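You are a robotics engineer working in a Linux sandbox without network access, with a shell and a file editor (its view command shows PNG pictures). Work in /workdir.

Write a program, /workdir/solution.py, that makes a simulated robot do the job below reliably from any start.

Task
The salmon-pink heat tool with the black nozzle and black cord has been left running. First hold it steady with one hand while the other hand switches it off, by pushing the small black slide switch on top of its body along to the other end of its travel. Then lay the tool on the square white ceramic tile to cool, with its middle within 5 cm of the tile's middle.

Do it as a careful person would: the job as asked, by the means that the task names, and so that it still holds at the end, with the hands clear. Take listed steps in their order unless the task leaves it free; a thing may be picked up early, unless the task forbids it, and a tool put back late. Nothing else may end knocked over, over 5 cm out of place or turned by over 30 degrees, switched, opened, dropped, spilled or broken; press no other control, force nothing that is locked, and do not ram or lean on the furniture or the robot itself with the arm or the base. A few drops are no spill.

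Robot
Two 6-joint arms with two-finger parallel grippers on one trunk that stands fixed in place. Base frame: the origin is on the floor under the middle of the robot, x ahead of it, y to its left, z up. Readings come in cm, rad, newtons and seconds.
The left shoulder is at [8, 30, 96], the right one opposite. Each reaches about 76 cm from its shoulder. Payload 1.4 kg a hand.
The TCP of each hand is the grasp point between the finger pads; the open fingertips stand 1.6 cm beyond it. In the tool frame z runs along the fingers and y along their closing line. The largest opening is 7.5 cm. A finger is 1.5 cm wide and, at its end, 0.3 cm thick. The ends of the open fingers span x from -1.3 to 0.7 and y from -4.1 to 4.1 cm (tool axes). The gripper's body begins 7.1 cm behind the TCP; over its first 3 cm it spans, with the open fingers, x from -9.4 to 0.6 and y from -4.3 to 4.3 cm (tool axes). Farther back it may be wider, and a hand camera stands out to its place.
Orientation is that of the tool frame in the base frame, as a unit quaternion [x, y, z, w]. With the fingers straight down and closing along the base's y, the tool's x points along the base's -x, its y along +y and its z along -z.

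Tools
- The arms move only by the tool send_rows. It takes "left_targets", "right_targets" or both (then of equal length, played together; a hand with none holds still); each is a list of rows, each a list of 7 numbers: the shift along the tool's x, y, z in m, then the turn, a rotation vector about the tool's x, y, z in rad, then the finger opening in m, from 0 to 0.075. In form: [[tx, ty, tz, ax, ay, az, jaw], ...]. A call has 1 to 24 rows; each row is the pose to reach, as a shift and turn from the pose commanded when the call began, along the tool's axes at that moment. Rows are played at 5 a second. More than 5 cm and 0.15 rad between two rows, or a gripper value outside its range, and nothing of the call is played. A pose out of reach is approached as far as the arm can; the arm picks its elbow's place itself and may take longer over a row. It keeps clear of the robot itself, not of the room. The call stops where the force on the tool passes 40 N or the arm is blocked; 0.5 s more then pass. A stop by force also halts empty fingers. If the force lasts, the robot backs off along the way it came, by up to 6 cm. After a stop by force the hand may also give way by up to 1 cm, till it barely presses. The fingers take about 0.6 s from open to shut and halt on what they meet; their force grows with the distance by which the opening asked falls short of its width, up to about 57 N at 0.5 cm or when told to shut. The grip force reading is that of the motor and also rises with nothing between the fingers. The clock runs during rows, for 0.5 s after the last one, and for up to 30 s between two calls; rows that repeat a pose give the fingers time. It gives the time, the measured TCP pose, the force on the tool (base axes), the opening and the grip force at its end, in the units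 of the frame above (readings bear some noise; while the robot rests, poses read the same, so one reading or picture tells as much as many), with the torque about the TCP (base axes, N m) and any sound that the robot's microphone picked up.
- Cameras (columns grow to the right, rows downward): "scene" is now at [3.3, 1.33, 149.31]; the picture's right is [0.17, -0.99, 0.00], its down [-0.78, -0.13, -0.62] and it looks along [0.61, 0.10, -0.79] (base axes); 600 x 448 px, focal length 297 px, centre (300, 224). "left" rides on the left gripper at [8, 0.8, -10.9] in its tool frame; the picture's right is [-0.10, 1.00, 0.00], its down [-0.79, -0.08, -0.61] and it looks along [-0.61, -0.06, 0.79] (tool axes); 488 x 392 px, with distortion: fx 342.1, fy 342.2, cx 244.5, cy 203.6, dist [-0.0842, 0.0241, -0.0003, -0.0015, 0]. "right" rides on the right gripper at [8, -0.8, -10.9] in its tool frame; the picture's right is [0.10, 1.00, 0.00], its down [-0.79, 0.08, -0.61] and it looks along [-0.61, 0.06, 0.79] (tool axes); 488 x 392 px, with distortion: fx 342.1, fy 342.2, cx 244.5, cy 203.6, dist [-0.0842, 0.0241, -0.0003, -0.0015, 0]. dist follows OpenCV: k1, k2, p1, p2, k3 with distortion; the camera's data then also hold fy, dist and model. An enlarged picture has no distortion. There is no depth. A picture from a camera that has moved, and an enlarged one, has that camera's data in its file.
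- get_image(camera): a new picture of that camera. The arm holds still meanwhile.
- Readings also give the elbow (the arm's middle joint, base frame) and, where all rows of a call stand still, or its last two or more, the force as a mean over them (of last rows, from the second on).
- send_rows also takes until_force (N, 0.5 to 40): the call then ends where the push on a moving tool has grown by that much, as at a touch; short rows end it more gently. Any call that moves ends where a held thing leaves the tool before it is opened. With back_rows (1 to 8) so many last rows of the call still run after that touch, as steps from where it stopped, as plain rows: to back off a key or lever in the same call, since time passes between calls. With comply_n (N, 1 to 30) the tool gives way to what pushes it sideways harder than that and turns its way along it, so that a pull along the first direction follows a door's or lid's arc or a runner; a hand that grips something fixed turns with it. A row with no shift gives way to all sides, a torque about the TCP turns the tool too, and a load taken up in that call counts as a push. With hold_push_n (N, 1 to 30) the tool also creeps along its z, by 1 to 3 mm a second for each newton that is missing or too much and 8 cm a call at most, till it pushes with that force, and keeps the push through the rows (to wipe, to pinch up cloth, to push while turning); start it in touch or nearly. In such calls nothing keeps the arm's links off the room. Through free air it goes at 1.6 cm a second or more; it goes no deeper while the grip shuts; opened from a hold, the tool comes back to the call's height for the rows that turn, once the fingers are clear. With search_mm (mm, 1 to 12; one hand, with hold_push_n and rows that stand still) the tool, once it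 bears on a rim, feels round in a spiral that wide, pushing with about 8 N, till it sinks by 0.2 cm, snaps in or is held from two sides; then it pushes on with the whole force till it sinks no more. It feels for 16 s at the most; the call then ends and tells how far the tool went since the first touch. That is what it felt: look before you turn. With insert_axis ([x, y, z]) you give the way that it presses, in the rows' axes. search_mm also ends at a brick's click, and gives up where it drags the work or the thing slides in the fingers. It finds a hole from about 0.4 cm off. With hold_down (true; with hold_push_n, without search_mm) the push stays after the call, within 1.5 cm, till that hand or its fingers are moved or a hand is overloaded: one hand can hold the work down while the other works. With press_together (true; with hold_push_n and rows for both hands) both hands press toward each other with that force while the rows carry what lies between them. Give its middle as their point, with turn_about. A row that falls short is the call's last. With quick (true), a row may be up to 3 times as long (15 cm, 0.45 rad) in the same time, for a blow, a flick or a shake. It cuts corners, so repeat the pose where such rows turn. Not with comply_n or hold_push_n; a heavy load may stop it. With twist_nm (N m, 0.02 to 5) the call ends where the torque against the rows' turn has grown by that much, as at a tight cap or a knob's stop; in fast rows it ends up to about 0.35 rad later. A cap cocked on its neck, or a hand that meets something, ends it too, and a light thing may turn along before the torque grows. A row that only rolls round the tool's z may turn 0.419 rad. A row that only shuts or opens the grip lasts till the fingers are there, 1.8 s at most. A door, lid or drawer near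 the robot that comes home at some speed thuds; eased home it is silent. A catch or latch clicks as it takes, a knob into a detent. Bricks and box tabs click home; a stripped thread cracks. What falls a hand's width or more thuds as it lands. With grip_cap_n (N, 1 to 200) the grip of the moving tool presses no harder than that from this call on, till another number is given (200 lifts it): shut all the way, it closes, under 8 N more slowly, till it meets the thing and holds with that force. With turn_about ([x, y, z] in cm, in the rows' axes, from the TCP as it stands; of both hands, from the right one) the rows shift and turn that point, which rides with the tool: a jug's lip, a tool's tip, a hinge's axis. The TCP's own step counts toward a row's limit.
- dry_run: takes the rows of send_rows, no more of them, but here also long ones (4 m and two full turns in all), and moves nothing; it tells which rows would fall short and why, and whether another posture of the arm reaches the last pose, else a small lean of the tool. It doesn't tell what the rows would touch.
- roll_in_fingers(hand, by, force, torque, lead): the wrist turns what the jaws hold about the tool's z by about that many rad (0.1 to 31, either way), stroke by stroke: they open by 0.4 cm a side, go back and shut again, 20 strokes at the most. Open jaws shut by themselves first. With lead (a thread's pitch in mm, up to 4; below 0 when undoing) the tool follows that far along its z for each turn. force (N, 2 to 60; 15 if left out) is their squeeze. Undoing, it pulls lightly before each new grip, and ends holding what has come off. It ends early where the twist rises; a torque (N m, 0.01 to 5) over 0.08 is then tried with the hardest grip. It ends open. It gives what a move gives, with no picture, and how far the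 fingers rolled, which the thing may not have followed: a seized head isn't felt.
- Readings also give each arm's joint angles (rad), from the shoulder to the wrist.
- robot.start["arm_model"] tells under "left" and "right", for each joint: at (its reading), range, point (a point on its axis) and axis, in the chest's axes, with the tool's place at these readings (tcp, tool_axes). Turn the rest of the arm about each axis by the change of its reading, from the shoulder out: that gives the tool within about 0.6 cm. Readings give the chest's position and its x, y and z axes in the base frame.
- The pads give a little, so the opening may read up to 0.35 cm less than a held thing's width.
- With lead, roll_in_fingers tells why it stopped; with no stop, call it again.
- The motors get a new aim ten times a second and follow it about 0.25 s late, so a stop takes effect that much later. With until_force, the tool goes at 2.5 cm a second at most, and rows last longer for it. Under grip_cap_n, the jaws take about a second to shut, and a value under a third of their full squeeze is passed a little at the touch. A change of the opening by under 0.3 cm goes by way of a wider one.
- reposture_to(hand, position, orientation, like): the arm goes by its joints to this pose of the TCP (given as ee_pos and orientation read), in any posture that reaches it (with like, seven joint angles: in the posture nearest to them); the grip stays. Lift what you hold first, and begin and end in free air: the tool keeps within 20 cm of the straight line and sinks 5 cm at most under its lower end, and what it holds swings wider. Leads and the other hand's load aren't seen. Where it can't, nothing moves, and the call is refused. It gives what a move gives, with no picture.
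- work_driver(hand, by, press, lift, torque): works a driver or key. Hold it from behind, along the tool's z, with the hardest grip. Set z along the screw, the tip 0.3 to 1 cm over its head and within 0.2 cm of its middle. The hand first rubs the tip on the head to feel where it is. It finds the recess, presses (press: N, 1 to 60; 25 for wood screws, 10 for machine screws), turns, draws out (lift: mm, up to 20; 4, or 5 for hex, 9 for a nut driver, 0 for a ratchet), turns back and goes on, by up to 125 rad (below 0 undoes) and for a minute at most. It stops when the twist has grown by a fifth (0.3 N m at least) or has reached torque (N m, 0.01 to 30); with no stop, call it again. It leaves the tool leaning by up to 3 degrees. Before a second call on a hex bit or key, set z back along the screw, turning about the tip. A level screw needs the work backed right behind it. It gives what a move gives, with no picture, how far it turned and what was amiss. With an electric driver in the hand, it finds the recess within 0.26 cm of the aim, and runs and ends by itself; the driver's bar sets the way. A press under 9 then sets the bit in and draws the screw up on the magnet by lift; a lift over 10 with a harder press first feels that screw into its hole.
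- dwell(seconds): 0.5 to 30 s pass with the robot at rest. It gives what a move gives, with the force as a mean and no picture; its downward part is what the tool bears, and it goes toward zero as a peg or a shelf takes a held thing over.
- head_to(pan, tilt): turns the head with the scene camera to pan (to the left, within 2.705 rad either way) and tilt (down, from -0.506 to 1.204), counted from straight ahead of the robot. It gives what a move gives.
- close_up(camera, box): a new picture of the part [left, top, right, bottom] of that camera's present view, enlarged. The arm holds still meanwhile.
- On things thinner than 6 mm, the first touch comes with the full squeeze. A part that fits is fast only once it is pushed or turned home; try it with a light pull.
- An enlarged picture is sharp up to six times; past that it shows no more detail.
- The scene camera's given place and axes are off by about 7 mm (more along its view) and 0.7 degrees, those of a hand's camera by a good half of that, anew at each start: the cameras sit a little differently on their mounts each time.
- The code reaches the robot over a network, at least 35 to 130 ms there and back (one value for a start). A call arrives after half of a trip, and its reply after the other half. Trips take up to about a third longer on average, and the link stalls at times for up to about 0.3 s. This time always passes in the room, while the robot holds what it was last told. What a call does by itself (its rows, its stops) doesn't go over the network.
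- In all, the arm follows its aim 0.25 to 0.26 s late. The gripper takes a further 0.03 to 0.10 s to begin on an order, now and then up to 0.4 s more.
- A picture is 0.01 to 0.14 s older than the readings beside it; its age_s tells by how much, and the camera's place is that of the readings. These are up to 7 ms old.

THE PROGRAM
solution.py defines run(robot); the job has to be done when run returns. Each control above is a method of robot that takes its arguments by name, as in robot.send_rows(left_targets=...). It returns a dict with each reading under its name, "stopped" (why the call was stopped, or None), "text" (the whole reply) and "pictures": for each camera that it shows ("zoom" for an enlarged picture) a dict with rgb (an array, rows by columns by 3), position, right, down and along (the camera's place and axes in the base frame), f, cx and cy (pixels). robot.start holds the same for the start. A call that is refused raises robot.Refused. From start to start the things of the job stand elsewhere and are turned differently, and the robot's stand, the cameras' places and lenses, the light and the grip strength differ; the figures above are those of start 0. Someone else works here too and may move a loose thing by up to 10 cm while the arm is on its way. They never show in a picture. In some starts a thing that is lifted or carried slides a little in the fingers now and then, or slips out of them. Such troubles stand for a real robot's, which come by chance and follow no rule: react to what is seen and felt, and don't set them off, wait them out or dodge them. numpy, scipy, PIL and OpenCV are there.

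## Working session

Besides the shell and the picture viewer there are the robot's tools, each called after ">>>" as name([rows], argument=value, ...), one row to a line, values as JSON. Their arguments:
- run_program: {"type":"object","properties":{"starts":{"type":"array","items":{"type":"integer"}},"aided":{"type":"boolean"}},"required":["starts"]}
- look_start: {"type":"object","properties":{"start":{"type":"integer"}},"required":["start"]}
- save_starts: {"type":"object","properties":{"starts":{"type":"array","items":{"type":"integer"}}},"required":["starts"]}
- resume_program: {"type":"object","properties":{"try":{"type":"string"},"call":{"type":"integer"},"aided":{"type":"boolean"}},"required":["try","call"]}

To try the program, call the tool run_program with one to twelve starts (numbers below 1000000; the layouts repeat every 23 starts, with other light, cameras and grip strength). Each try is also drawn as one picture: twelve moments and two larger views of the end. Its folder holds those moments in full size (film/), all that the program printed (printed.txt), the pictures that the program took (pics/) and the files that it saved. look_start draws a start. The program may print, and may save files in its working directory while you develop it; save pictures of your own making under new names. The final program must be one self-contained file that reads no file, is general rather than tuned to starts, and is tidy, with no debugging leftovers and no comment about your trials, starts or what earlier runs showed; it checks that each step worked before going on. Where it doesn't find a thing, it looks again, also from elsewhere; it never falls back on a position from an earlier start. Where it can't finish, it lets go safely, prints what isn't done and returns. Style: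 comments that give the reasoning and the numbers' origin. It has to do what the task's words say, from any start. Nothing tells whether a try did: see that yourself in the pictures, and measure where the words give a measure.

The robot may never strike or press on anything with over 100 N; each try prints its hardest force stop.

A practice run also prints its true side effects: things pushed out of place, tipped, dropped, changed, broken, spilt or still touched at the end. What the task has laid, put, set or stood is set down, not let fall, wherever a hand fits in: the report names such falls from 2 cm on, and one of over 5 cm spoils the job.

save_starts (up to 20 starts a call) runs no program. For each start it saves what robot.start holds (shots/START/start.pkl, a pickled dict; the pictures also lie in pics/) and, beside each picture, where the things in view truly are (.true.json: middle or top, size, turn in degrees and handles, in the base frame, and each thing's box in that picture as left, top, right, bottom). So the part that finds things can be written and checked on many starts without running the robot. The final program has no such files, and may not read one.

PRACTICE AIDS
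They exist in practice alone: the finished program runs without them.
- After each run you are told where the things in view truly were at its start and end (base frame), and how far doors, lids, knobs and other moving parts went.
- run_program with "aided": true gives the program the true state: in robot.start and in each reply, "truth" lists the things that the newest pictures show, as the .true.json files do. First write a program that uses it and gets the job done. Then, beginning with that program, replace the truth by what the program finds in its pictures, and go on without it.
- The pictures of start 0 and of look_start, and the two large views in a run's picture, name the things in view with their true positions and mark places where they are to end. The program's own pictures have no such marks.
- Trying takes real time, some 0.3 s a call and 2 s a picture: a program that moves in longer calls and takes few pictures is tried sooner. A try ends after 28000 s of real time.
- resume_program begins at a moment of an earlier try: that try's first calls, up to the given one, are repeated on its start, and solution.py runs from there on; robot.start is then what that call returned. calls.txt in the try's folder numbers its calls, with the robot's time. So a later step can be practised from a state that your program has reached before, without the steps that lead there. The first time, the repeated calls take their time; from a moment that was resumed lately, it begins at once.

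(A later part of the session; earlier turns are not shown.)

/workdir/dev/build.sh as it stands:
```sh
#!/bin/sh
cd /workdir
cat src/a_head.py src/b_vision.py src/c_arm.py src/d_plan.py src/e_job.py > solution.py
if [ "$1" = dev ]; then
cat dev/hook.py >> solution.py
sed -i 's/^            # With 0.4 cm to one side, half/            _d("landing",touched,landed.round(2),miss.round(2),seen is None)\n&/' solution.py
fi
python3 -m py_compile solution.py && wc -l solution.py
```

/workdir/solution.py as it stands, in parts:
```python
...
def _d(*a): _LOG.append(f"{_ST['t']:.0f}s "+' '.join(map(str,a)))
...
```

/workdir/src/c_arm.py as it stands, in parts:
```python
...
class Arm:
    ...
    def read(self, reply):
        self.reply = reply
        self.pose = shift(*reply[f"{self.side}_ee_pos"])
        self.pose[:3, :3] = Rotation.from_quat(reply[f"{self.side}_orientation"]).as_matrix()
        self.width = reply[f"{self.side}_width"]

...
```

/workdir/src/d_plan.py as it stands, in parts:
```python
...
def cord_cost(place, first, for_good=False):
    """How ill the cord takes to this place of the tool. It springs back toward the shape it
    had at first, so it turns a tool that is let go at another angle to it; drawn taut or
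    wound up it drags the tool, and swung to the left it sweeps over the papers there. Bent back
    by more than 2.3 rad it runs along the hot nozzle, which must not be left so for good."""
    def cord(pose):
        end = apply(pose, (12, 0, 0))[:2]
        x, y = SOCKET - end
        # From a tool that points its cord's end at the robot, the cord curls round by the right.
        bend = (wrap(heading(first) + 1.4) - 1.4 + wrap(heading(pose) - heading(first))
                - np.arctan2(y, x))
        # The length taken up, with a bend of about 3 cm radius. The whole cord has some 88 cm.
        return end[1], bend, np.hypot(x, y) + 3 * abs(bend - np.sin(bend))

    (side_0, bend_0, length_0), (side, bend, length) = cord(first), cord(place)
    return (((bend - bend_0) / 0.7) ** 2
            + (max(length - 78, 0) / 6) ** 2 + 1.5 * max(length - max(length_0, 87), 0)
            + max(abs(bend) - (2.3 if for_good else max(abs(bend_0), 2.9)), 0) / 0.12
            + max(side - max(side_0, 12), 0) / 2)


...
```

View /workdir/dev/m.png

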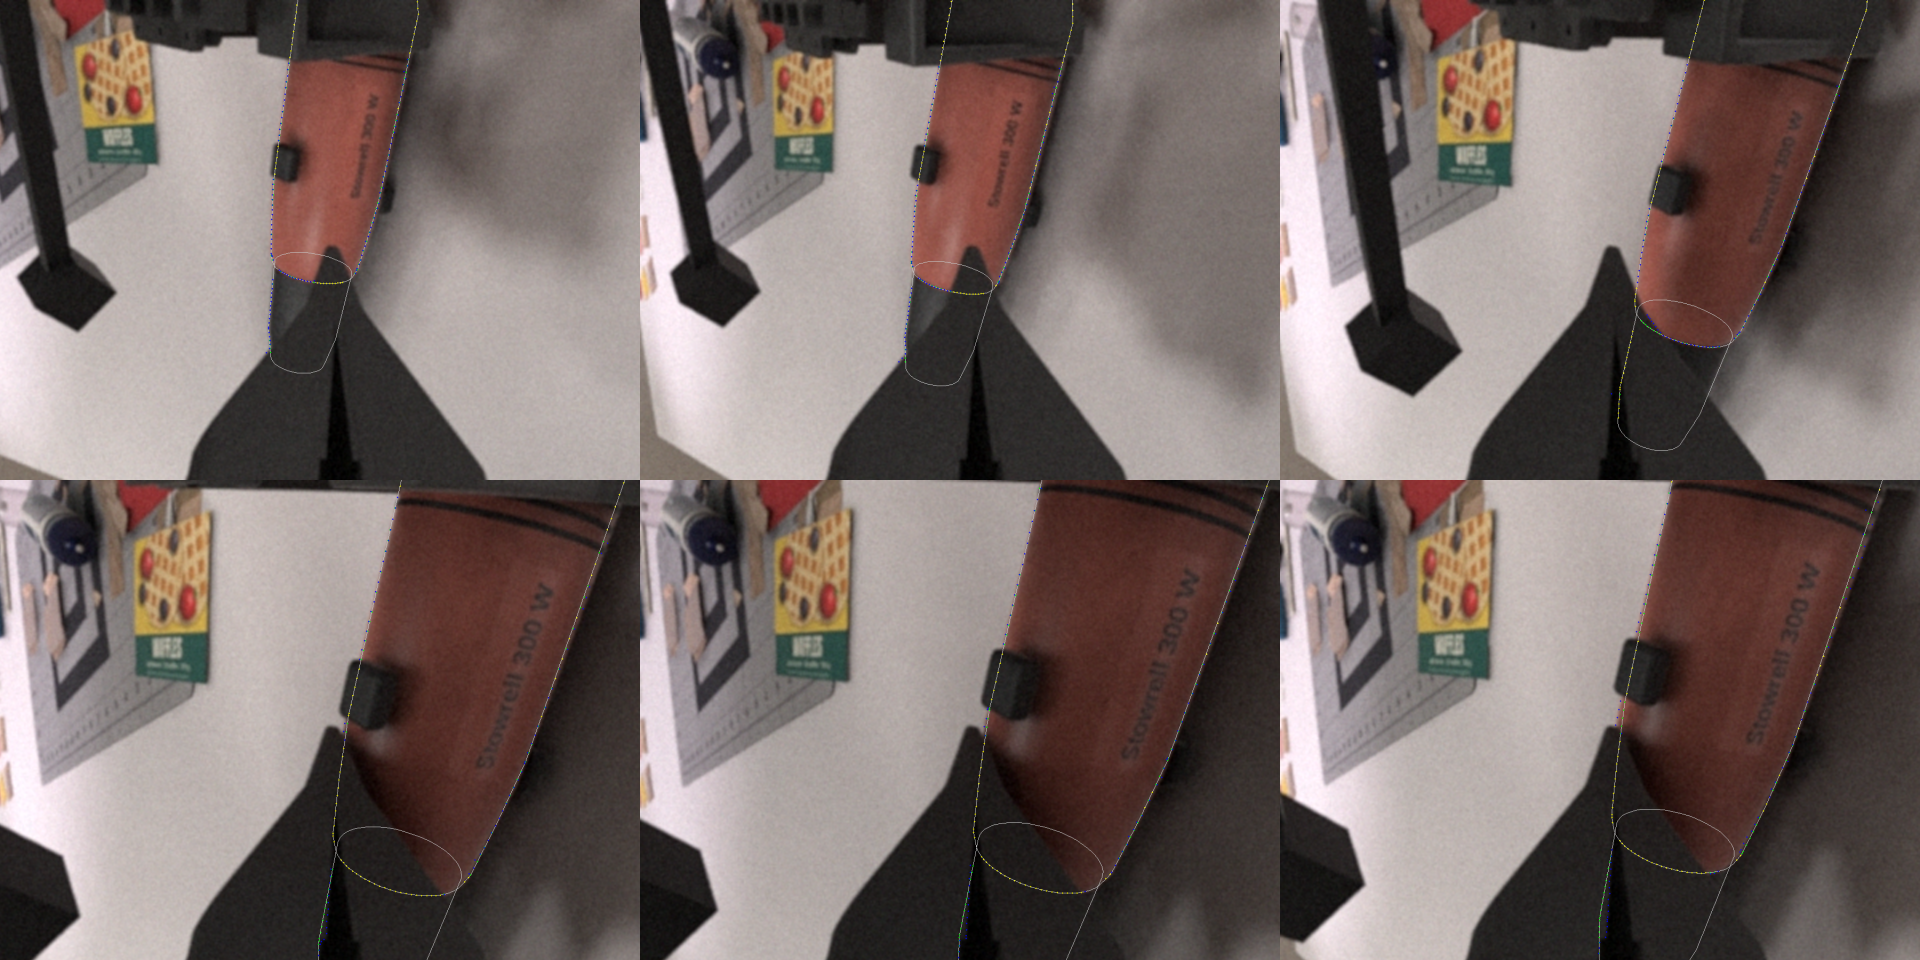

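```bash
cd /workdir/dev && python3 tp.py | sed 's/ [0-9.]*$//' > /tmp/p_old.txt; python3 - <<'EOF'
p='../src/d_plan.py'
s=open(p).read()
a='''    by more than 2.3 rad it runs along the hot nozzle, which must not be left so for good."""'''
assert a in s
s=s.replace(a,'''    by more than 2.3 rad it runs along the hot nozzle, and by half a turn under the barrel; it
    must not be left so for good."""''')
a='''            + max(side - max(side_0, 12), 0) / 2)'''
s=s.replace(a,'''            + 15 * (for_good and abs(bend) > 2.9) + max(side - max(side_0, 12), 0) / 2)''')
open(p,'w').write(s)
EOF
python3 tp.py | sed 's/ [0-9.]*$//' > /tmp/p_new.txt; diff /tmp/p_old.txt /tmp/p_new.txt; grep -E "^(4|11|13|14|15|18|22) " /tmp/p_new.txt
```

```text
8c8
< 6 (66,14,122) tile(68,-9,-147) | l[C x6 l50 r10] s0.0 Wstay <b-90 l60 s-105> gap2.5/3.7/7.3 s1.3 c1.1 ->(68,-9,160) s0.8 cord0.1 off0
---
> 6 (66,14,122) tile(68,-9,-147) | l[C x6 l40 r-0] s0.0 W(63,14,122) <b-75 l60 s-105> gap2.5/3.9/6.7 s0.0 c1.5 ->(60,2,-178) s0.0 cord1.4 | r[C x2 l45 r-0] s0.0 ->(68,-9,-140) s0.0 cord2.3 off0
13c13
< 11 (62,10,131) tile(58,-13,-112) | l[C x6 l40 r20] s0.0 Wstay <b-90 l50 s-105> gap2.5/3.6/6.9 s0.0 c1.1 ->(58,-13,-170) s0.0 cord2.8 off0
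---
> 11 (62,10,131) tile(58,-13,-112) | l[C x6 l40 r-0] s0.0 Wstay <b-75 l60 s-105> gap2.5/3.9/6.8 s0.0 c1.5 ->(62,-2,161) s0.0 cord0.4 | r[C x2 l45 r-10] s0.0 ->(58,-13,-110) s0.0 cord4.3 off0
4 (52,17,-160) tile(45,-7,-16) | r[C x6 l45 r-10] s0.0 Wstay <b75 l40 s60> gap2.5/2.6/7.1 s0.3 c0.7 ->(45,-7,-90) s0.0 cord1.8 off0
11 (62,10,131) tile(58,-13,-112) | l[C x6 l40 r-0] s0.0 Wstay <b-75 l60 s-105> gap2.5/3.9/6.8 s0.0 c1.5 ->(62,-2,161) s0.0 cord0.4 | r[C x2 l45 r-10] s0.0 ->(58,-13,-110) s0.0 cord4.3 off0
13 (63,8,-178) tile(49,-15,176) | r[C x6 l45 r-10] s0.0 W(60,8,-163) <b90 l60 s105> gap2.5/3.8/6.9 s0.0 c1.1 ->(49,-15,-100) s0.0 cord2.6 off0
14 (46,15,166) tile(52,-9,166) | r[C x6 l50 r-20] s0.0 Wstay <b105 l40 s75> gap2.4/2.9/6.0 s0.0 c1.0 ->(52,-9,-110) s0.0 cord2.3 off0
15 (53,14,-173) tile(68,-8,-170) | r[C x6 l50 r-0] s0.0 Wstay <b90 l50 s75> gap2.5/2.9/6.2 s0.0 c1.6 ->(68,-8,-120) s0.0 cord0.4 off0
18 (53,21,-178) tile(57,-13,-81) | r[C x6 l50 r-20] s0.0 Wstay <b105 l40 s75> gap2.4/2.9/6.0 s0.0 c1.0 ->(57,-13,-110) s0.0 cord0.7 off0
22 (64,14,141) tile(48,-10,169) | l[C x6 l45 r10] s0.0 W(62,14,141) <b-90 l60 s-105> gap2.5/3.8/6.8 s0.3 c1.1 ->(62,-0,171) s0.0 cord0.4 | r[C x2 l45 r-0] s0.0 ->(48,-10,-110) s0.0 cord4.9 off0
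```

```bash
cd /workdir && dev/build.sh && rm -rf src_v7 && cp -r src src_v7 && cp solution.py final_v7.py && grep -c "_d(\|truth" solution.py; diff final_v6.py solution.py; md5sum solution.py
```

```text
1335 solution.py
0
866c866,867
<     by more than 2.3 rad it runs along the hot nozzle, which must not be left so for good."""
---
>     by more than 2.3 rad it runs along the hot nozzle, and by half a turn under the barrel; it
>     must not be left so for good."""
880c881
<             + max(side - max(side_0, 12), 0) / 2)
---
>             + 15 * (for_good and abs(bend) > 2.9) + max(side - max(side_0, 12), 0) / 2)
75c110540a83d541119bad9a0eaee1ed  solution.py
```

>>> run_program(starts=[20016,21010,22017,23013])

```text
start 20016: the program ran to its end; ended at 151 s after 110 calls; force stops 0; side effects: none; picture: runs/024_start20016/film.png
truly, at the start (base frame, cm): craft heat tool middle [65.7, 14.0, 78.5], turned 122.0 degrees; drying tile top [67.6, -9.2, 76.7], turned -147.0 degrees; printed box card middle [59.3, 38.0, 76.2], turned -108.0 degrees; pale paper offcut middle [63.2, 33.8, 76.0], its own corners [[63.2, 35.7, 76.0], [62.3, 32.6, 76.0], [63.3, 32.2, 76.0], [63.9, 34.8, 76.0]], 100% lying open; kraft paper offcut middle [64.0, 34.0, 76.0], its own corners [[63.4, 35.8, 76.0], [62.9, 32.5, 76.0], [64.8, 32.1, 76.0], [65.1, 35.6, 76.0]], 100% lying open; white paper sliver middle [64.4, 36.1, 76.2], its own corners [[63.7, 36.5, 76.3], [63.4, 36.2, 76.3], [65.2, 35.5, 76.2], [65.3, 36.0, 76.2]], 100% lying open; kraft paper offcut middle [64.4, 37.5, 76.2], its own corners [[63.5, 38.3, 76.2], [63.7, 37.5, 76.2], [65.2, 36.1, 76.2], [65.2, 37.9, 76.2]], 100% lying open; red painted card middle [72.7, 36.7, 77.0], turned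 -4.0 degrees; dyed paper sheet middle [74.4, 32.3, 77.0], its own corners [[68.9, 33.5, 76.5], [70.5, 28.4, 76.5], [80.0, 31.2, 77.6], [78.2, 36.1, 77.5]], 100% lying open; ceramic drying tile middle [67.6, -9.2, 76.3], turned -147.0 degrees; wide paper strip middle [71.8, 45.2, 76.2], its own corners [[63.6, 48.1, 76.2], [63.1, 45.0, 76.2], [80.3, 42.4, 76.2], [80.2, 45.4, 76.2]], 100% lying open; glue bottle middle [71.6, 53.5, 78.1], turned 143.0 degrees; red tape runner middle [81.9, 32.0, 76.6], turned -90.0 degrees; grey craft mat middle [70.0, 60.0, 76.1], turned -90.0 degrees
truly, at the end (base frame, cm): craft heat tool middle [68.5, -9.0, 79.1], turned -140.0 degrees; heat tool switch middle [67.1, -10.1, 81.9], slid to 0.0 (shut 0.0, open 0.9); drying tile top [67.6, -9.2, 76.7], turned -147.0 degrees; printed box card middle [59.3, 38.0, 76.2], turned -108.0 degrees; dyed paper strip middle [68.9, 44.4, 76.5], its own corners [[65.6, 42.4, 76.7], [66.6, 40.9, 76.9], [72.3, 46.5, 76.2], [72.3, 46.5, 76.2]], 100% lying open; dyed paper strip middle [70.9, 47.1, 76.3], its own corners [[65.6, 45.4, 76.2], [66.2, 44.2, 76.3], [76.1, 48.5, 76.4], [75.7, 50.1, 76.3]], 100% lying open
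truly, parts that move: heat tool switch slides from 0 (shut) to 9 (open) mm: 9 at the start, -0 to 9 on the way, 0 at the end
The left hand takes the tool.
The tool is switched off.
The right hand takes the tool.
Done: the heat tool is off and lies on the tile.

start 21010: the program ran to its end; ended at 147 s after 103 calls; force stops 0; side effects: none; picture: runs/024_start21010/film.png
truly, at the start (base frame, cm): craft heat tool middle [62.0, 10.3, 78.5], turned 131.0 degrees; drying tile top [58.0, -12.9, 76.7], turned -112.0 degrees; printed box card middle [59.3, 33.0, 76.2], turned -108.0 degrees; pale paper offcut middle [63.2, 28.8, 76.0], its own corners [[63.2, 30.7, 76.0], [62.3, 27.6, 76.0], [63.3, 27.2, 76.0], [63.9, 29.8, 76.0]], 100% lying open; kraft paper offcut middle [64.0, 29.0, 76.0], its own corners [[63.4, 30.8, 76.0], [62.9, 27.5, 76.0], [64.8, 27.1, 76.0], [65.1, 30.6, 76.0]], 100% lying open; white paper sliver middle [64.4, 31.1, 76.2], its own corners [[63.7, 31.5, 76.3], [63.4, 31.2, 76.3], [65.2, 30.5, 76.2], [65.3, 31.0, 76.2]], 100% lying open; ceramic drying tile middle [58.0, -12.9, 76.3], turned -112.0 degrees; kraft paper offcut middle [64.4, 32.5, 76.2], its own corners [[63.5, 33.3, 76.2], [63.7, 32.5, 76.2], [65.2, 31.1, 76.2], [65.2, 32.9, 76.2]], 100% lying open; dyed paper strip middle [68.9, 39.4, 76.5], its own corners [[65.6, 37.4, 76.7], [66.6, 35.9, 76.9], [72.3, 41.5, 76.2], [72.3, 41.5, 76.2]], 100% lying open; red painted card middle [72.7, 31.7, 77.0], turned -4.0 degrees; dyed paper strip middle [70.9, 42.1, 76.3], its own corners [[65.6, 40.4, 76.2], [66.2, 39.2, 76.3], [76.1, 43.5, 76.4], [75.7, 45.1, 76.3]], 100% lying open; wide paper strip middle [71.8, 40.2, 76.2], its own corners [[63.6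, 43.1, 76.2], [63.1, 40.0, 76.2], [80.3, 37.4, 76.2], [80.2, 40.4, 76.2]], 100% lying open; dyed paper sheet middle [74.4, 27.3, 77.0], its own corners [[68.9, 28.5, 76.5], [70.5, 23.4, 76.5], [80.0, 26.2, 77.6], [78.2, 31.1, 77.5]], 100% lying open; dyed paper strip middle [72.3, 41.6, 76.3], its own corners [[74.0, 44.9, 76.2], [69.2, 39.3, 76.5], [70.4, 38.1, 76.5], [75.4, 44.0, 76.2]], 100% lying open; dyed paper strip middle [74.6, 42.0, 76.2], its own corners [[76.7, 46.1, 76.2], [71.1, 38.9, 76.2], [72.6, 37.8, 76.2], [78.0, 45.2, 76.2]], 100% lying open; grey craft mat middle [70.0, 55.0, 76.1], turned -90.0 degrees
truly, at the end (base frame, cm): craft heat tool middle [58.0, -13.4, 79.2], turned -113.0 degrees; heat tool switch middle [57.2, -15.1, 81.9], slid to 0.0 (shut 0.0, open 0.9); drying tile top [58.0, -12.9, 76.7], turned -112.0 degrees; printed box card middle [59.3, 33.0, 76.2], turned -108.0 degrees; ceramic drying tile middle [58.0, -12.9, 76.3], turned -112.0 degrees; dyed paper strip middle [68.9, 39.4, 76.5], its own corners [[65.6, 37.4, 76.7], [66.6, 35.9, 76.9], [72.3, 41.5, 76.2], [72.3, 41.5, 76.2]], 100% lying open; dyed paper strip middle [70.9, 42.1, 76.3], its own corners [[65.6, 40.4, 76.2], [66.2, 39.2, 76.3], [76.1, 43.5, 76.4], [75.7, 45.1, 76.3]], 100% lying open
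truly, parts that move: inner tile bottom flap turns from 180 (shut) to 0 (open) degrees: 12.1 at the start, 12.1 to 12.1 on the way, 12.1 at the end; heat tool switch slides from 0 (shut) to 9 (open) mm: 9 at the start, 0 to 9 on the way, 0 at the end; inner tile right flap turns from 180 (shut) to 0 (open) degrees: 28.1 at the start, 28.1 to 28.1 on the way, 28.1 at the end
The left hand takes the tool.
The tool is switched off.
The right hand takes the tool.
Done: the heat tool is off and lies on the tile.

start 22017: the program ran to its end; ended at 211 s after 147 calls; force stops 0; side effects: none; picture: runs/024_start22017/film.png
truly, at the start (base frame, cm): craft heat tool middle [65.7, 14.0, 78.5], turned 122.0 degrees; drying tile top [67.6, -9.2, 76.7], turned -147.0 degrees; printed box card middle [59.3, 38.0, 76.2], turned -108.0 degrees; pale paper offcut middle [63.2, 33.8, 76.0], its own corners [[63.2, 35.7, 76.0], [62.3, 32.6, 76.0], [63.3, 32.2, 76.0], [63.9, 34.8, 76.0]], 100% lying open; kraft paper offcut middle [64.0, 34.0, 76.0], its own corners [[63.4, 35.8, 76.0], [62.9, 32.5, 76.0], [64.8, 32.1, 76.0], [65.1, 35.6, 76.0]], 100% lying open; white paper sliver middle [64.4, 36.1, 76.2], its own corners [[63.7, 36.5, 76.3], [63.4, 36.2, 76.3], [65.2, 35.5, 76.2], [65.3, 36.0, 76.2]], 100% lying open; kraft paper offcut middle [64.4, 37.5, 76.2], its own corners [[63.5, 38.3, 76.2], [63.7, 37.5, 76.2], [65.2, 36.1, 76.2], [65.2, 37.9, 76.2]], 100% lying open; red painted card middle [72.7, 36.7, 77.0], turned -4.0 degrees; dyed paper sheet middle [74.4, 32.3, 77.0], its own corners [[68.9, 33.5, 76.5], [70.5, 28.4, 76.5], [80.0, 31.2, 77.6], [78.2, 36.1, 77.5]], 100% lying open; ceramic drying tile middle [67.6, -9.2, 76.3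], turned -147.0 degrees; wide paper strip middle [71.8, 45.2, 76.2], its own corners [[63.6, 48.1, 76.2], [63.1, 45.0, 76.2], [80.3, 42.4, 76.2], [80.2, 45.4, 76.2]], 100% lying open; dyed paper strip middle [74.6, 47.0, 76.2], its own corners [[76.7, 51.1, 76.2], [71.1, 43.9, 76.2], [72.6, 42.8, 76.2], [78.0, 50.2, 76.2]], 100% lying open; red tape runner middle [81.9, 32.0, 76.6], turned -90.0 degrees; grey craft mat middle [70.0, 60.0, 76.1], turned -90.0 degrees
truly, at the end (base frame, cm): craft heat tool middle [68.4, -9.5, 79.2], turned -121.0 degrees; heat tool switch middle [67.5, -11.1, 81.9], slid to -0.0 (shut 0.0, open 0.9); drying tile top [67.6, -9.2, 76.7], turned -147.0 degrees; printed box card middle [59.3, 38.0, 76.2], turned -108.0 degrees; dyed paper strip middle [68.9, 44.4, 76.5], its own corners [[65.6, 42.4, 76.7], [66.6, 40.9, 76.9], [72.3, 46.5, 76.2], [72.3, 46.5, 76.2]], 100% lying open; dyed paper strip middle [70.9, 47.1, 76.3], its own corners [[65.6, 45.4, 76.2], [66.2, 44.2, 76.3], [76.1, 48.5, 76.4], [75.7, 50.1, 76.3]], 100% lying open
truly, parts that move: heat tool switch slides from 0 (shut) to 9 (open) mm: 9 at the start, -0 to 9 on the way, -0 at the end; inner tile bottom flap turns from 180 (shut) to 0 (open) degrees: 12.1 at the start, 12.1 to 12.1 on the way, 12.1 at the end
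The left hand takes the tool.
Setback: the left arm stopped: stopped in row 4 (left hand): the held thing left the tool; the commanded pose is now the measured one.
The left hand takes the tool.
The tool is switched off.
The right hand takes the tool.
Setback: the right arm stopped: stopped in row 7 (right hand): the held thing left the tool; the commanded pose is now the measured one.
The right hand takes the tool.
Done: the heat tool is off and lies on the tile.

start 23013: the program ran to its end; ended at 168 s after 120 calls; force stops 0; side effects: none; picture: runs/024_start23013/film.png
truly, at the start (base frame, cm): craft heat tool middle [62.7, 8.2, 78.4], turned -178.0 degrees; drying tile top [49.4, -14.7, 76.7], turned 176.0 degrees; printed box card middle [54.3, 33.0, 76.2], turned -108.0 degrees; ceramic drying tile middle [49.4, -14.7, 76.3], turned 176.0 degrees; pale paper offcut middle [58.2, 28.8, 76.0], its own corners [[58.2, 30.7, 76.0], [57.3, 27.6, 76.0], [58.3, 27.2, 76.0], [58.9, 29.8, 76.0]], 100% lying open; kraft paper offcut middle [59.0, 29.0, 76.0], its own corners [[58.4, 30.8, 76.0], [57.9, 27.5, 76.0], [59.8, 27.1, 76.0], [60.1, 30.6, 76.0]], 100% lying open; white paper sliver middle [59.4, 31.1, 76.2], its own corners [[58.7, 31.5, 76.3], [58.4, 31.2, 76.3], [60.2, 30.5, 76.2], [60.3, 31.0, 76.2]], 100% lying open; kraft paper offcut middle [59.4, 32.5, 76.2], its own corners [[58.5, 33.3, 76.2], [58.7, 32.5, 76.2], [60.2, 31.1, 76.2], [60.2, 32.9, 76.2]], 100% lying open; dyed paper strip middle [63.9, 39.4, 76.5], its own corners [[60.6, 37.4, 76.7], [61.6, 35.9, 76.9], [67.3, 41.5, 76.2], [67.3, 41.5, 76.2]], 100% lying open; red painted card middle [67.7, 31.7, 77.0], turned -4.0 degrees; wide paper strip middle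 [66.8, 40.2, 76.2], its own corners [[58.6, 43.1, 76.2], [58.1, 40.0, 76.2], [75.3, 37.4, 76.2], [75.2, 40.4, 76.2]], 100% lying open; dyed paper sheet middle [69.4, 27.3, 77.0], its own corners [[63.9, 28.5, 76.5], [65.5, 23.4, 76.5], [75.0, 26.2, 77.6], [73.2, 31.1, 77.5]], 100% lying open; dyed paper strip middle [69.6, 42.0, 76.2], its own corners [[71.7, 46.1, 76.2], [66.1, 38.9, 76.2], [67.6, 37.8, 76.2], [73.0, 45.2, 76.2]], 100% lying open; glue bottle middle [66.6, 48.5, 78.1], turned 143.0 degrees; grey craft mat middle [65.0, 55.0, 76.1], turned -90.0 degrees; red tape runner middle [76.9, 27.0, 76.6], turned -90.0 degrees
truly, at the end (base frame, cm): craft heat tool middle [49.6, -14.3, 79.2], turned -97.0 degrees; heat tool switch middle [49.4, -16.2, 81.9], slid to 0.0 (shut 0.0, open 0.9); drying tile top [49.4, -14.7, 76.7], turned 176.0 degrees; printed box card middle [54.3, 33.0, 76.2], turned -108.0 degrees; ceramic drying tile middle [49.4, -14.7, 76.3], turned 176.0 degrees; dyed paper strip middle [63.9, 39.4, 76.5], its own corners [[60.6, 37.4, 76.7], [61.6, 35.9, 76.9], [67.3, 41.5, 76.2], [67.3, 41.5, 76.2]], 100% lying open; dyed paper strip middle [65.9, 42.1, 76.3], its own corners [[60.6, 40.4, 76.2], [61.2, 39.2, 76.3], [71.1, 43.5, 76.4], [70.7, 45.1, 76.3]], 100% lying open; glue bottle middle [66.6, 48.5, 78.1], turned 143.0 degrees; wide paper strip middle [66.8, 40.2, 76.2], its own corners [[58.6, 43.1, 76.2], [58.1, 40.0, 76.2], [75.3, 37.4, 76.2], [75.2, 40.4, 76.2]], 100% lying open; grey craft mat middle [65.0, 55.0, 76.1], turned -90.0 degrees; dyed paper strip middle [67.3, 41.6, 76.3], its own corners [[69.0, 44.9, 76.2], [64.2, 39.3, 76.5], [65.4, 38.1, 76.5], [70.4, 44.0, 76.2]], 100% lying open; bread tile middle [63.8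, 60.8, 76.2], turned -91.0 degrees; red painted card middle [67.7, 31.7, 77.0], turned -4.0 degrees; dyed paper strip middle [69.6, 42.0, 76.2], its own corners [[71.7, 46.1, 76.2], [66.1, 38.9, 76.2], [67.6, 37.8, 76.2], [73.0, 45.2, 76.2]], 100% lying open; inner tile left flap middle [63.9, 64.3, 76.3], turned to 16.1 degrees (shut 180.0, open 0.0); bent metal straw middle [75.3, 49.3, 91.3], turned -70.0 degrees
truly, parts that move: inner tile bottom flap turns from 180 (shut) to 0 (open) degrees: 12.1 at the start, 12.1 to 12.1 on the way, 12.1 at the end; heat tool switch slides from 0 (shut) to 9 (open) mm: 9 at the start, 0 to 9 on the way, 0 at the end; inner tile left flap turns from 180 (shut) to 0 (open) degrees: 16.1 at the start, 16.1 to 16.1 on the way, 16.1 at the end
The right hand takes the tool.
The tool is switched off.
Setback: the right arm stopped: stopped in row 6 (right hand): the held thing left the tool; the commanded pose is now the measured one.
The right hand takes the tool.
Setback: the right arm stopped: stopped in row 6 (right hand): the held thing left the tool; the commanded pose is now the measured one.
The right hand takes the tool.
Done: the heat tool is off and lies on the tile.
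```

>>> run_program(starts=[25301,27607,29908,32209])

```text
start 25301: the program ran to its end; ended at 139 s after 94 calls; force stops 0; side effects: none; picture: runs/025_start25301/film.png
truly, at the start (base frame, cm): craft heat tool middle [54.2, 18.4, 78.4], turned 35.0 degrees; drying tile top [69.3, -4.4, 76.7], turned 93.0 degrees; printed box card middle [59.3, 38.0, 76.2], turned -108.0 degrees; pale paper offcut middle [63.2, 33.8, 76.0], its own corners [[63.2, 35.7, 76.0], [62.3, 32.6, 76.0], [63.3, 32.2, 76.0], [63.9, 34.8, 76.0]], 100% lying open; kraft paper offcut middle [64.0, 34.0, 76.0], its own corners [[63.4, 35.8, 76.0], [62.9, 32.5, 76.0], [64.8, 32.1, 76.0], [65.1, 35.6, 76.0]], 100% lying open; white paper sliver middle [64.4, 36.1, 76.2], its own corners [[63.7, 36.5, 76.3], [63.4, 36.2, 76.3], [65.2, 35.5, 76.2], [65.3, 36.0, 76.2]], 100% lying open; kraft paper offcut middle [64.4, 37.5, 76.2], its own corners [[63.5, 38.3, 76.2], [63.7, 37.5, 76.2], [65.2, 36.1, 76.2], [65.2, 37.9, 76.2]], 100% lying open; red painted card middle [72.7, 36.7, 77.0], turned -4.0 degrees; dyed paper sheet middle [74.4, 32.3, 77.0], its own corners [[68.9, 33.5, 76.5], [70.5, 28.4, 76.5], [80.0, 31.2, 77.6], [78.2, 36.1, 77.5]], 100% lying open; wide paper strip middle [71.8, 45.2, 76.2], its own corners [[63.6, 48.1, 76.2], [63.1, 45.0, 76.2], [80.3, 42.4, 76.2], [80.2, 45.4, 76.2]], 100% lying open; ceramic drying tile middle [69.3, -4.4, 76.3], turned 93.0 degrees; dyed paper strip middle [74.6, 47.0, 76.2], its own corners [[76.7, 51.1, 76.2], [71.1, 43.9, 76.2], [72.6, 42.8, 76.2], [78.0, 50.2, 76.2]], 100% lying open; glue bottle middle [71.6, 53.5, 78.1], turned 143.0 degrees; red tape runner middle [81.9, 32.0, 76.6], turned -90.0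 degrees; blue marker middle [82.2, 39.7, 76.8], turned -86.0 degrees; grey craft mat middle [70.0, 60.0, 76.1], turned -90.0 degrees
truly, at the end (base frame, cm): craft heat tool middle [70.3, -4.3, 79.2], turned 37.0 degrees; heat tool switch middle [71.7, -3.2, 81.9], slid to -0.0 (shut 0.0, open 0.9); drying tile top [69.3, -4.4, 76.7], turned 93.0 degrees; printed box card middle [59.3, 38.0, 76.2], turned -108.0 degrees; kraft paper offcut middle [64.0, 34.0, 76.0], its own corners [[63.4, 35.8, 76.0], [62.9, 32.5, 76.0], [64.8, 32.1, 76.0], [65.1, 35.6, 76.0]], 100% lying open; paper triangle middle [65.3, 51.6, 76.2], its own corners [[64.5, 52.0, 76.2], [64.9, 50.3, 76.2], [64.9, 50.3, 76.2], [66.4, 52.5, 76.2]], 100% lying open; dyed paper strip middle [68.9, 44.4, 76.5], its own corners [[65.6, 42.4, 76.7], [66.6, 40.9, 76.9], [72.3, 46.5, 76.2], [72.3, 46.5, 76.2]], 100% lying open
truly, parts that move: inner tile bottom flap turns from 180 (shut) to 0 (open) degrees: 12.1 at the start, 12.1 to 12.1 on the way, 12.1 at the end; heat tool switch slides from 0 (shut) to 9 (open) mm: 9 at the start, -0 to 9 on the way, -0 at the end
The left hand takes the tool.
The tool is switched off.
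The right hand takes the tool.
Done: the heat tool is off and lies on the tile.

start 27607: the program ran to its end; ended at 126 s after 90 calls; force stops 0; side effects: none; picture: runs/025_start27607/film.png
truly, at the start (base frame, cm): craft heat tool middle [59.5, 16.0, 78.4], turned 49.0 degrees; drying tile top [59.0, -10.1, 76.7], turned 111.0 degrees; printed box card middle [64.3, 38.0, 76.2], turned -108.0 degrees; ceramic drying tile middle [59.0, -10.1, 76.3], turned 111.0 degrees; pale paper offcut middle [68.2, 33.8, 76.0], its own corners [[68.2, 35.7, 76.0], [67.3, 32.6, 76.0], [68.3, 32.2, 76.0], [68.9, 34.8, 76.0]], 100% lying open; kraft paper offcut middle [69.0, 34.0, 76.0], its own corners [[68.4, 35.8, 76.0], [67.9, 32.5, 76.0], [69.8, 32.1, 76.0], [70.1, 35.6, 76.0]], 100% lying open; white paper sliver middle [69.4, 36.1, 76.2], its own corners [[68.7, 36.5, 76.3], [68.4, 36.2, 76.3], [70.2, 35.5, 76.2], [70.3, 36.0, 76.2]], 100% lying open; kraft paper offcut middle [69.4, 37.5, 76.2], its own corners [[68.5, 38.3, 76.2], [68.7, 37.5, 76.2], [70.2, 36.1, 76.2], [70.2, 37.9, 76.2]], 100% lying open; dyed paper strip middle [73.9, 44.4, 76.5], its own corners [[70.6, 42.4, 76.7], [71.6, 40.9, 76.9], [77.3, 46.5, 76.2], [77.3, 46.5, 76.2]], 100% lying open; red painted card middle [77.7, 36.7, 77.0], turned -4.0 degrees; dyed paper sheet middle [79.4, 32.3, 77.0], its own corners [[73.9, 33.5, 76.5], [75.5, 28.4, 76.5], [85.0, 31.2, 77.6], [83.2, 36.1, 77.5]], 100% lying open; wide paper strip middle [76.8, 45.2, 76.2], its own corners [[68.6, 48.1, 76.2], [68.1, 45.0, 76.2], [85.3, 42.4, 76.2], [85.2, 45.4, 76.2]], 100% lying open
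truly, at the end (base frame, cm): craft heat tool middle [59.5, -8.8, 79.2], turned 54.0 degrees; heat tool switch middle [60.6, -7.3, 81.9], slid to 0.0 (shut 0.0, open 0.9); drying tile top [59.0, -10.1, 76.7], turned 111.0 degrees; printed box card middle [64.3, 38.0, 76.2], turned -108.0 degrees; ceramic drying tile middle [59.0, -10.1, 76.3], turned 111.0 degrees; pale paper offcut middle [68.2, 33.8, 76.0], its own corners [[68.2, 35.7, 76.0], [67.3, 32.6, 76.0], [68.3, 32.2, 76.0], [68.9, 34.8, 76.0]], 100% lying open; kraft paper offcut middle [69.4, 37.5, 76.2], its own corners [[68.5, 38.3, 76.2], [68.7, 37.5, 76.2], [70.2, 36.1, 76.2], [70.2, 37.9, 76.2]], 100% lying open; white paper sliver middle [69.4, 36.1, 76.2], its own corners [[68.7, 36.5, 76.3], [68.4, 36.2, 76.3], [70.2, 35.5, 76.2], [70.3, 36.0, 76.2]], 100% lying open; kraft paper offcut middle [69.0, 34.0, 76.0], its own corners [[68.4, 35.8, 76.0], [67.9, 32.5, 76.0], [69.8, 32.1, 76.0], [70.1, 35.6, 76.0]], 100% lying open
truly, parts that move: heat tool switch slides from 0 (shut) to 9 (open) mm: 9 at the start, -0 to 9 on the way, 0 at the end
The left hand takes the tool.
The tool is switched off.
The right hand takes the tool.
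Done: the heat tool is off and lies on the tile.

start 29908: the program ran to its end; ended at 121 s after 88 calls; force stops 0; side effects: none; picture: runs/025_start29908/film.png
truly, at the start (base frame, cm): craft heat tool middle [57.2, 8.0, 78.4], turned 77.0 degrees; drying tile top [51.7, -16.0, 76.7], turned -123.0 degrees; ceramic drying tile middle [51.7, -16.0, 76.3], turned -123.0 degrees; printed box card middle [59.3, 33.0, 76.2], turned -108.0 degrees; pale paper offcut middle [63.2, 28.8, 76.0], its own corners [[63.2, 30.7, 76.0], [62.3, 27.6, 76.0], [63.3, 27.2, 76.0], [63.9, 29.8, 76.0]], 100% lying open; kraft paper offcut middle [64.0, 29.0, 76.0], its own corners [[63.4, 30.8, 76.0], [62.9, 27.5, 76.0], [64.8, 27.1, 76.0], [65.1, 30.6, 76.0]], 100% lying open; white paper sliver middle [64.4, 31.1, 76.2], its own corners [[63.7, 31.5, 76.3], [63.4, 31.2, 76.3], [65.2, 30.5, 76.2], [65.3, 31.0, 76.2]], 100% lying open; kraft paper offcut middle [64.4, 32.5, 76.2], its own corners [[63.5, 33.3, 76.2], [63.7, 32.5, 76.2], [65.2, 31.1, 76.2], [65.2, 32.9, 76.2]], 100% lying open; dyed paper strip middle [68.9, 39.4, 76.5], its own corners [[65.6, 37.4, 76.7], [66.6, 35.9, 76.9], [72.3, 41.5, 76.2], [72.3, 41.5, 76.2]], 100% lying open; red painted card middle [72.7, 31.7, 77.0], turned -4.0 degrees; dyed paper strip middle [70.9, 42.1, 76.3], its own corners [[65.6, 40.4, 76.2], [66.2, 39.2, 76.3], [76.1, 43.5, 76.4], [75.7, 45.1, 76.3]], 100% lying open; wide paper strip middle [71.8, 40.2, 76.2], its own corners [[63.6, 43.1, 76.2], [63.1, 40.0, 76.2], [80.3, 37.4, 76.2], [80.2, 40.4, 76.2]], 100% lying open; dyed paper sheet middle [74.4, 27.3, 77.0], its own corners [[68.8, 28.5, 76.7], [70.5, 23.4, 76.1], [80.0, 26.2, 77.5], [78.1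, 31.1, 77.7]], 100% lying open; dyed paper strip middle [72.3, 41.6, 76.3], its own corners [[74.0, 44.9, 76.2], [69.2, 39.3, 76.5], [70.4, 38.1, 76.5], [75.4, 44.0, 76.2]], 100% lying open; dyed paper strip middle [74.6, 42.0, 76.2], its own corners [[76.7, 46.1, 76.2], [71.1, 38.9, 76.2], [72.6, 37.8, 76.2], [78.0, 45.2, 76.2]], 100% lying open; glue bottle middle [71.6, 48.5, 78.1], turned 143.0 degrees
truly, at the end (base frame, cm): craft heat tool middle [51.6, -16.4, 79.2], turned 95.0 degrees; heat tool switch middle [51.6, -14.6, 81.9], slid to 0.0 (shut 0.0, open 0.9); drying tile top [51.7, -16.0, 76.7], turned -123.0 degrees; ceramic drying tile middle [51.7, -16.0, 76.3], turned -123.0 degrees; printed box card middle [59.3, 33.0, 76.2], turned -108.0 degrees; dyed paper strip middle [68.9, 39.5, 76.4], its own corners [[65.6, 37.6, 76.7], [66.6, 36.0, 76.9], [72.3, 41.6, 76.2], [72.3, 41.6, 76.2]], 100% lying open; dyed paper strip middle [71.0, 42.0, 76.3], its own corners [[65.7, 40.4, 76.2], [66.3, 39.2, 76.4], [76.2, 43.4, 76.4], [75.8, 45.0, 76.3]], 100% lying open
truly, parts that move: inner tile right flap turns from 180 (shut) to 0 (open) degrees: 28.1 at the start, 28.1 to 28.1 on the way, 28.1 at the end; heat tool switch slides from 0 (shut) to 9 (open) mm: 9 at the start, -0 to 9 on the way, 0 at the end
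The left hand takes the tool.
The tool is switched off.
Done: the heat tool is off and lies on the tile.

start 32209: the program ran to its end; ended at 105 s after 72 calls; force stops 0; side effects: none; picture: runs/025_start32209/film.png
truly, at the start (base frame, cm): craft heat tool middle [59.8, 17.2, 78.4], turned 31.0 degrees; drying tile top [48.1, -11.4, 76.7], turned -120.0 degrees; ceramic drying tile middle [48.1, -11.4, 76.3], turned -120.0 degrees; printed box card middle [59.3, 38.0, 76.2], turned -108.0 degrees; pale paper offcut middle [63.2, 33.8, 76.0], its own corners [[63.2, 35.7, 76.0], [62.3, 32.6, 76.0], [63.3, 32.2, 76.0], [63.9, 34.8, 76.0]], 100% lying open; kraft paper offcut middle [64.0, 34.0, 76.0], its own corners [[63.4, 35.8, 76.0], [62.9, 32.5, 76.0], [64.8, 32.1, 76.0], [65.1, 35.6, 76.0]], 100% lying open; white paper sliver middle [64.4, 36.1, 76.2], its own corners [[63.7, 36.5, 76.3], [63.4, 36.2, 76.3], [65.2, 35.5, 76.2], [65.3, 36.0, 76.2]], 100% lying open; kraft paper offcut middle [64.4, 37.5, 76.2], its own corners [[63.5, 38.3, 76.2], [63.7, 37.5, 76.2], [65.2, 36.1, 76.2], [65.2, 37.9, 76.2]], 100% lying open; red painted card middle [72.7, 36.7, 77.0], turned -4.0 degrees; dyed paper sheet middle [74.4, 32.3, 77.0], its own corners [[68.9, 33.5, 76.5], [70.5, 28.4, 76.5], [80.0, 31.2, 77.6], [78.2, 36.1, 77.5]], 100% lying open; wide paper strip middle [71.8, 45.2, 76.2], its own corners [[63.6, 48.1, 76.2], [63.1, 45.0, 76.2], [80.3, 42.4, 76.2], [80.2, 45.4, 76.2]], 100% lying open; dyed paper strip middle [72.3, 46.6, 76.3], its own corners [[74.0, 49.9, 76.2], [69.2, 44.3, 76.5], [70.4, 43.1, 76.5], [75.4, 49.0, 76.2]], 100% lying open; dyed paper strip middle [74.6, 47.0, 76.2], its own corners [[76.7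, 51.1, 76.2], [71.1, 43.9, 76.2], [72.6, 42.8, 76.2], [78.0, 50.2, 76.2]], 100% lying open; red tape runner middle [81.9, 32.0, 76.6], turned -90.0 degrees; grey craft mat middle [70.0, 60.0, 76.1], turned -90.0 degrees
truly, at the end (base frame, cm): craft heat tool middle [48.7, -10.5, 79.2], turned 52.0 degrees; heat tool switch middle [49.8, -9.1, 81.9], slid to -0.0 (shut 0.0, open 0.9); drying tile top [48.1, -11.4, 76.7], turned -120.0 degrees; ceramic drying tile middle [48.1, -11.4, 76.3], turned -120.0 degrees; printed box card middle [59.3, 38.0, 76.2], turned -108.0 degrees; pale paper offcut middle [63.2, 33.8, 76.0], its own corners [[63.2, 35.7, 76.0], [62.3, 32.6, 76.0], [63.3, 32.2, 76.0], [63.9, 34.8, 76.0]], 100% lying open; kraft paper offcut middle [64.4, 37.5, 76.2], its own corners [[63.5, 38.3, 76.2], [63.7, 37.5, 76.2], [65.2, 36.1, 76.2], [65.2, 37.9, 76.2]], 100% lying open; white paper sliver middle [64.4, 36.1, 76.2], its own corners [[63.7, 36.5, 76.3], [63.4, 36.2, 76.3], [65.2, 35.5, 76.2], [65.3, 36.0, 76.2]], 100% lying open; kraft paper offcut middle [64.0, 34.0, 76.0], its own corners [[63.4, 35.8, 76.0], [62.9, 32.5, 76.0], [64.8, 32.1, 76.0], [65.1, 35.6, 76.0]], 100% lying open; dyed paper strip middle [68.9, 44.4, 76.5], its own corners [[65.6, 42.4, 76.7], [66.6, 40.9, 76.9], [72.3, 46.5, 76.2], [72.3, 46.5, 76.2]], 100% lying open; dyed paper strip middle [70.9, 47.1, 76.3], its own corners [[65.6, 45.4, 76.2], [66.2, 44.2, 76.3], [76.1, 48.5, 76.4], [75.7, 50.1, 76.3]], 100% lying open
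truly, parts that move: heat tool switch slides from 0 (shut) to 9 (open) mm: 9 at the start, -0 to 9 on the way, -0 at the end
The left hand takes the tool.
The tool is switched off.
Done: the heat tool is off and lies on the tile.
```

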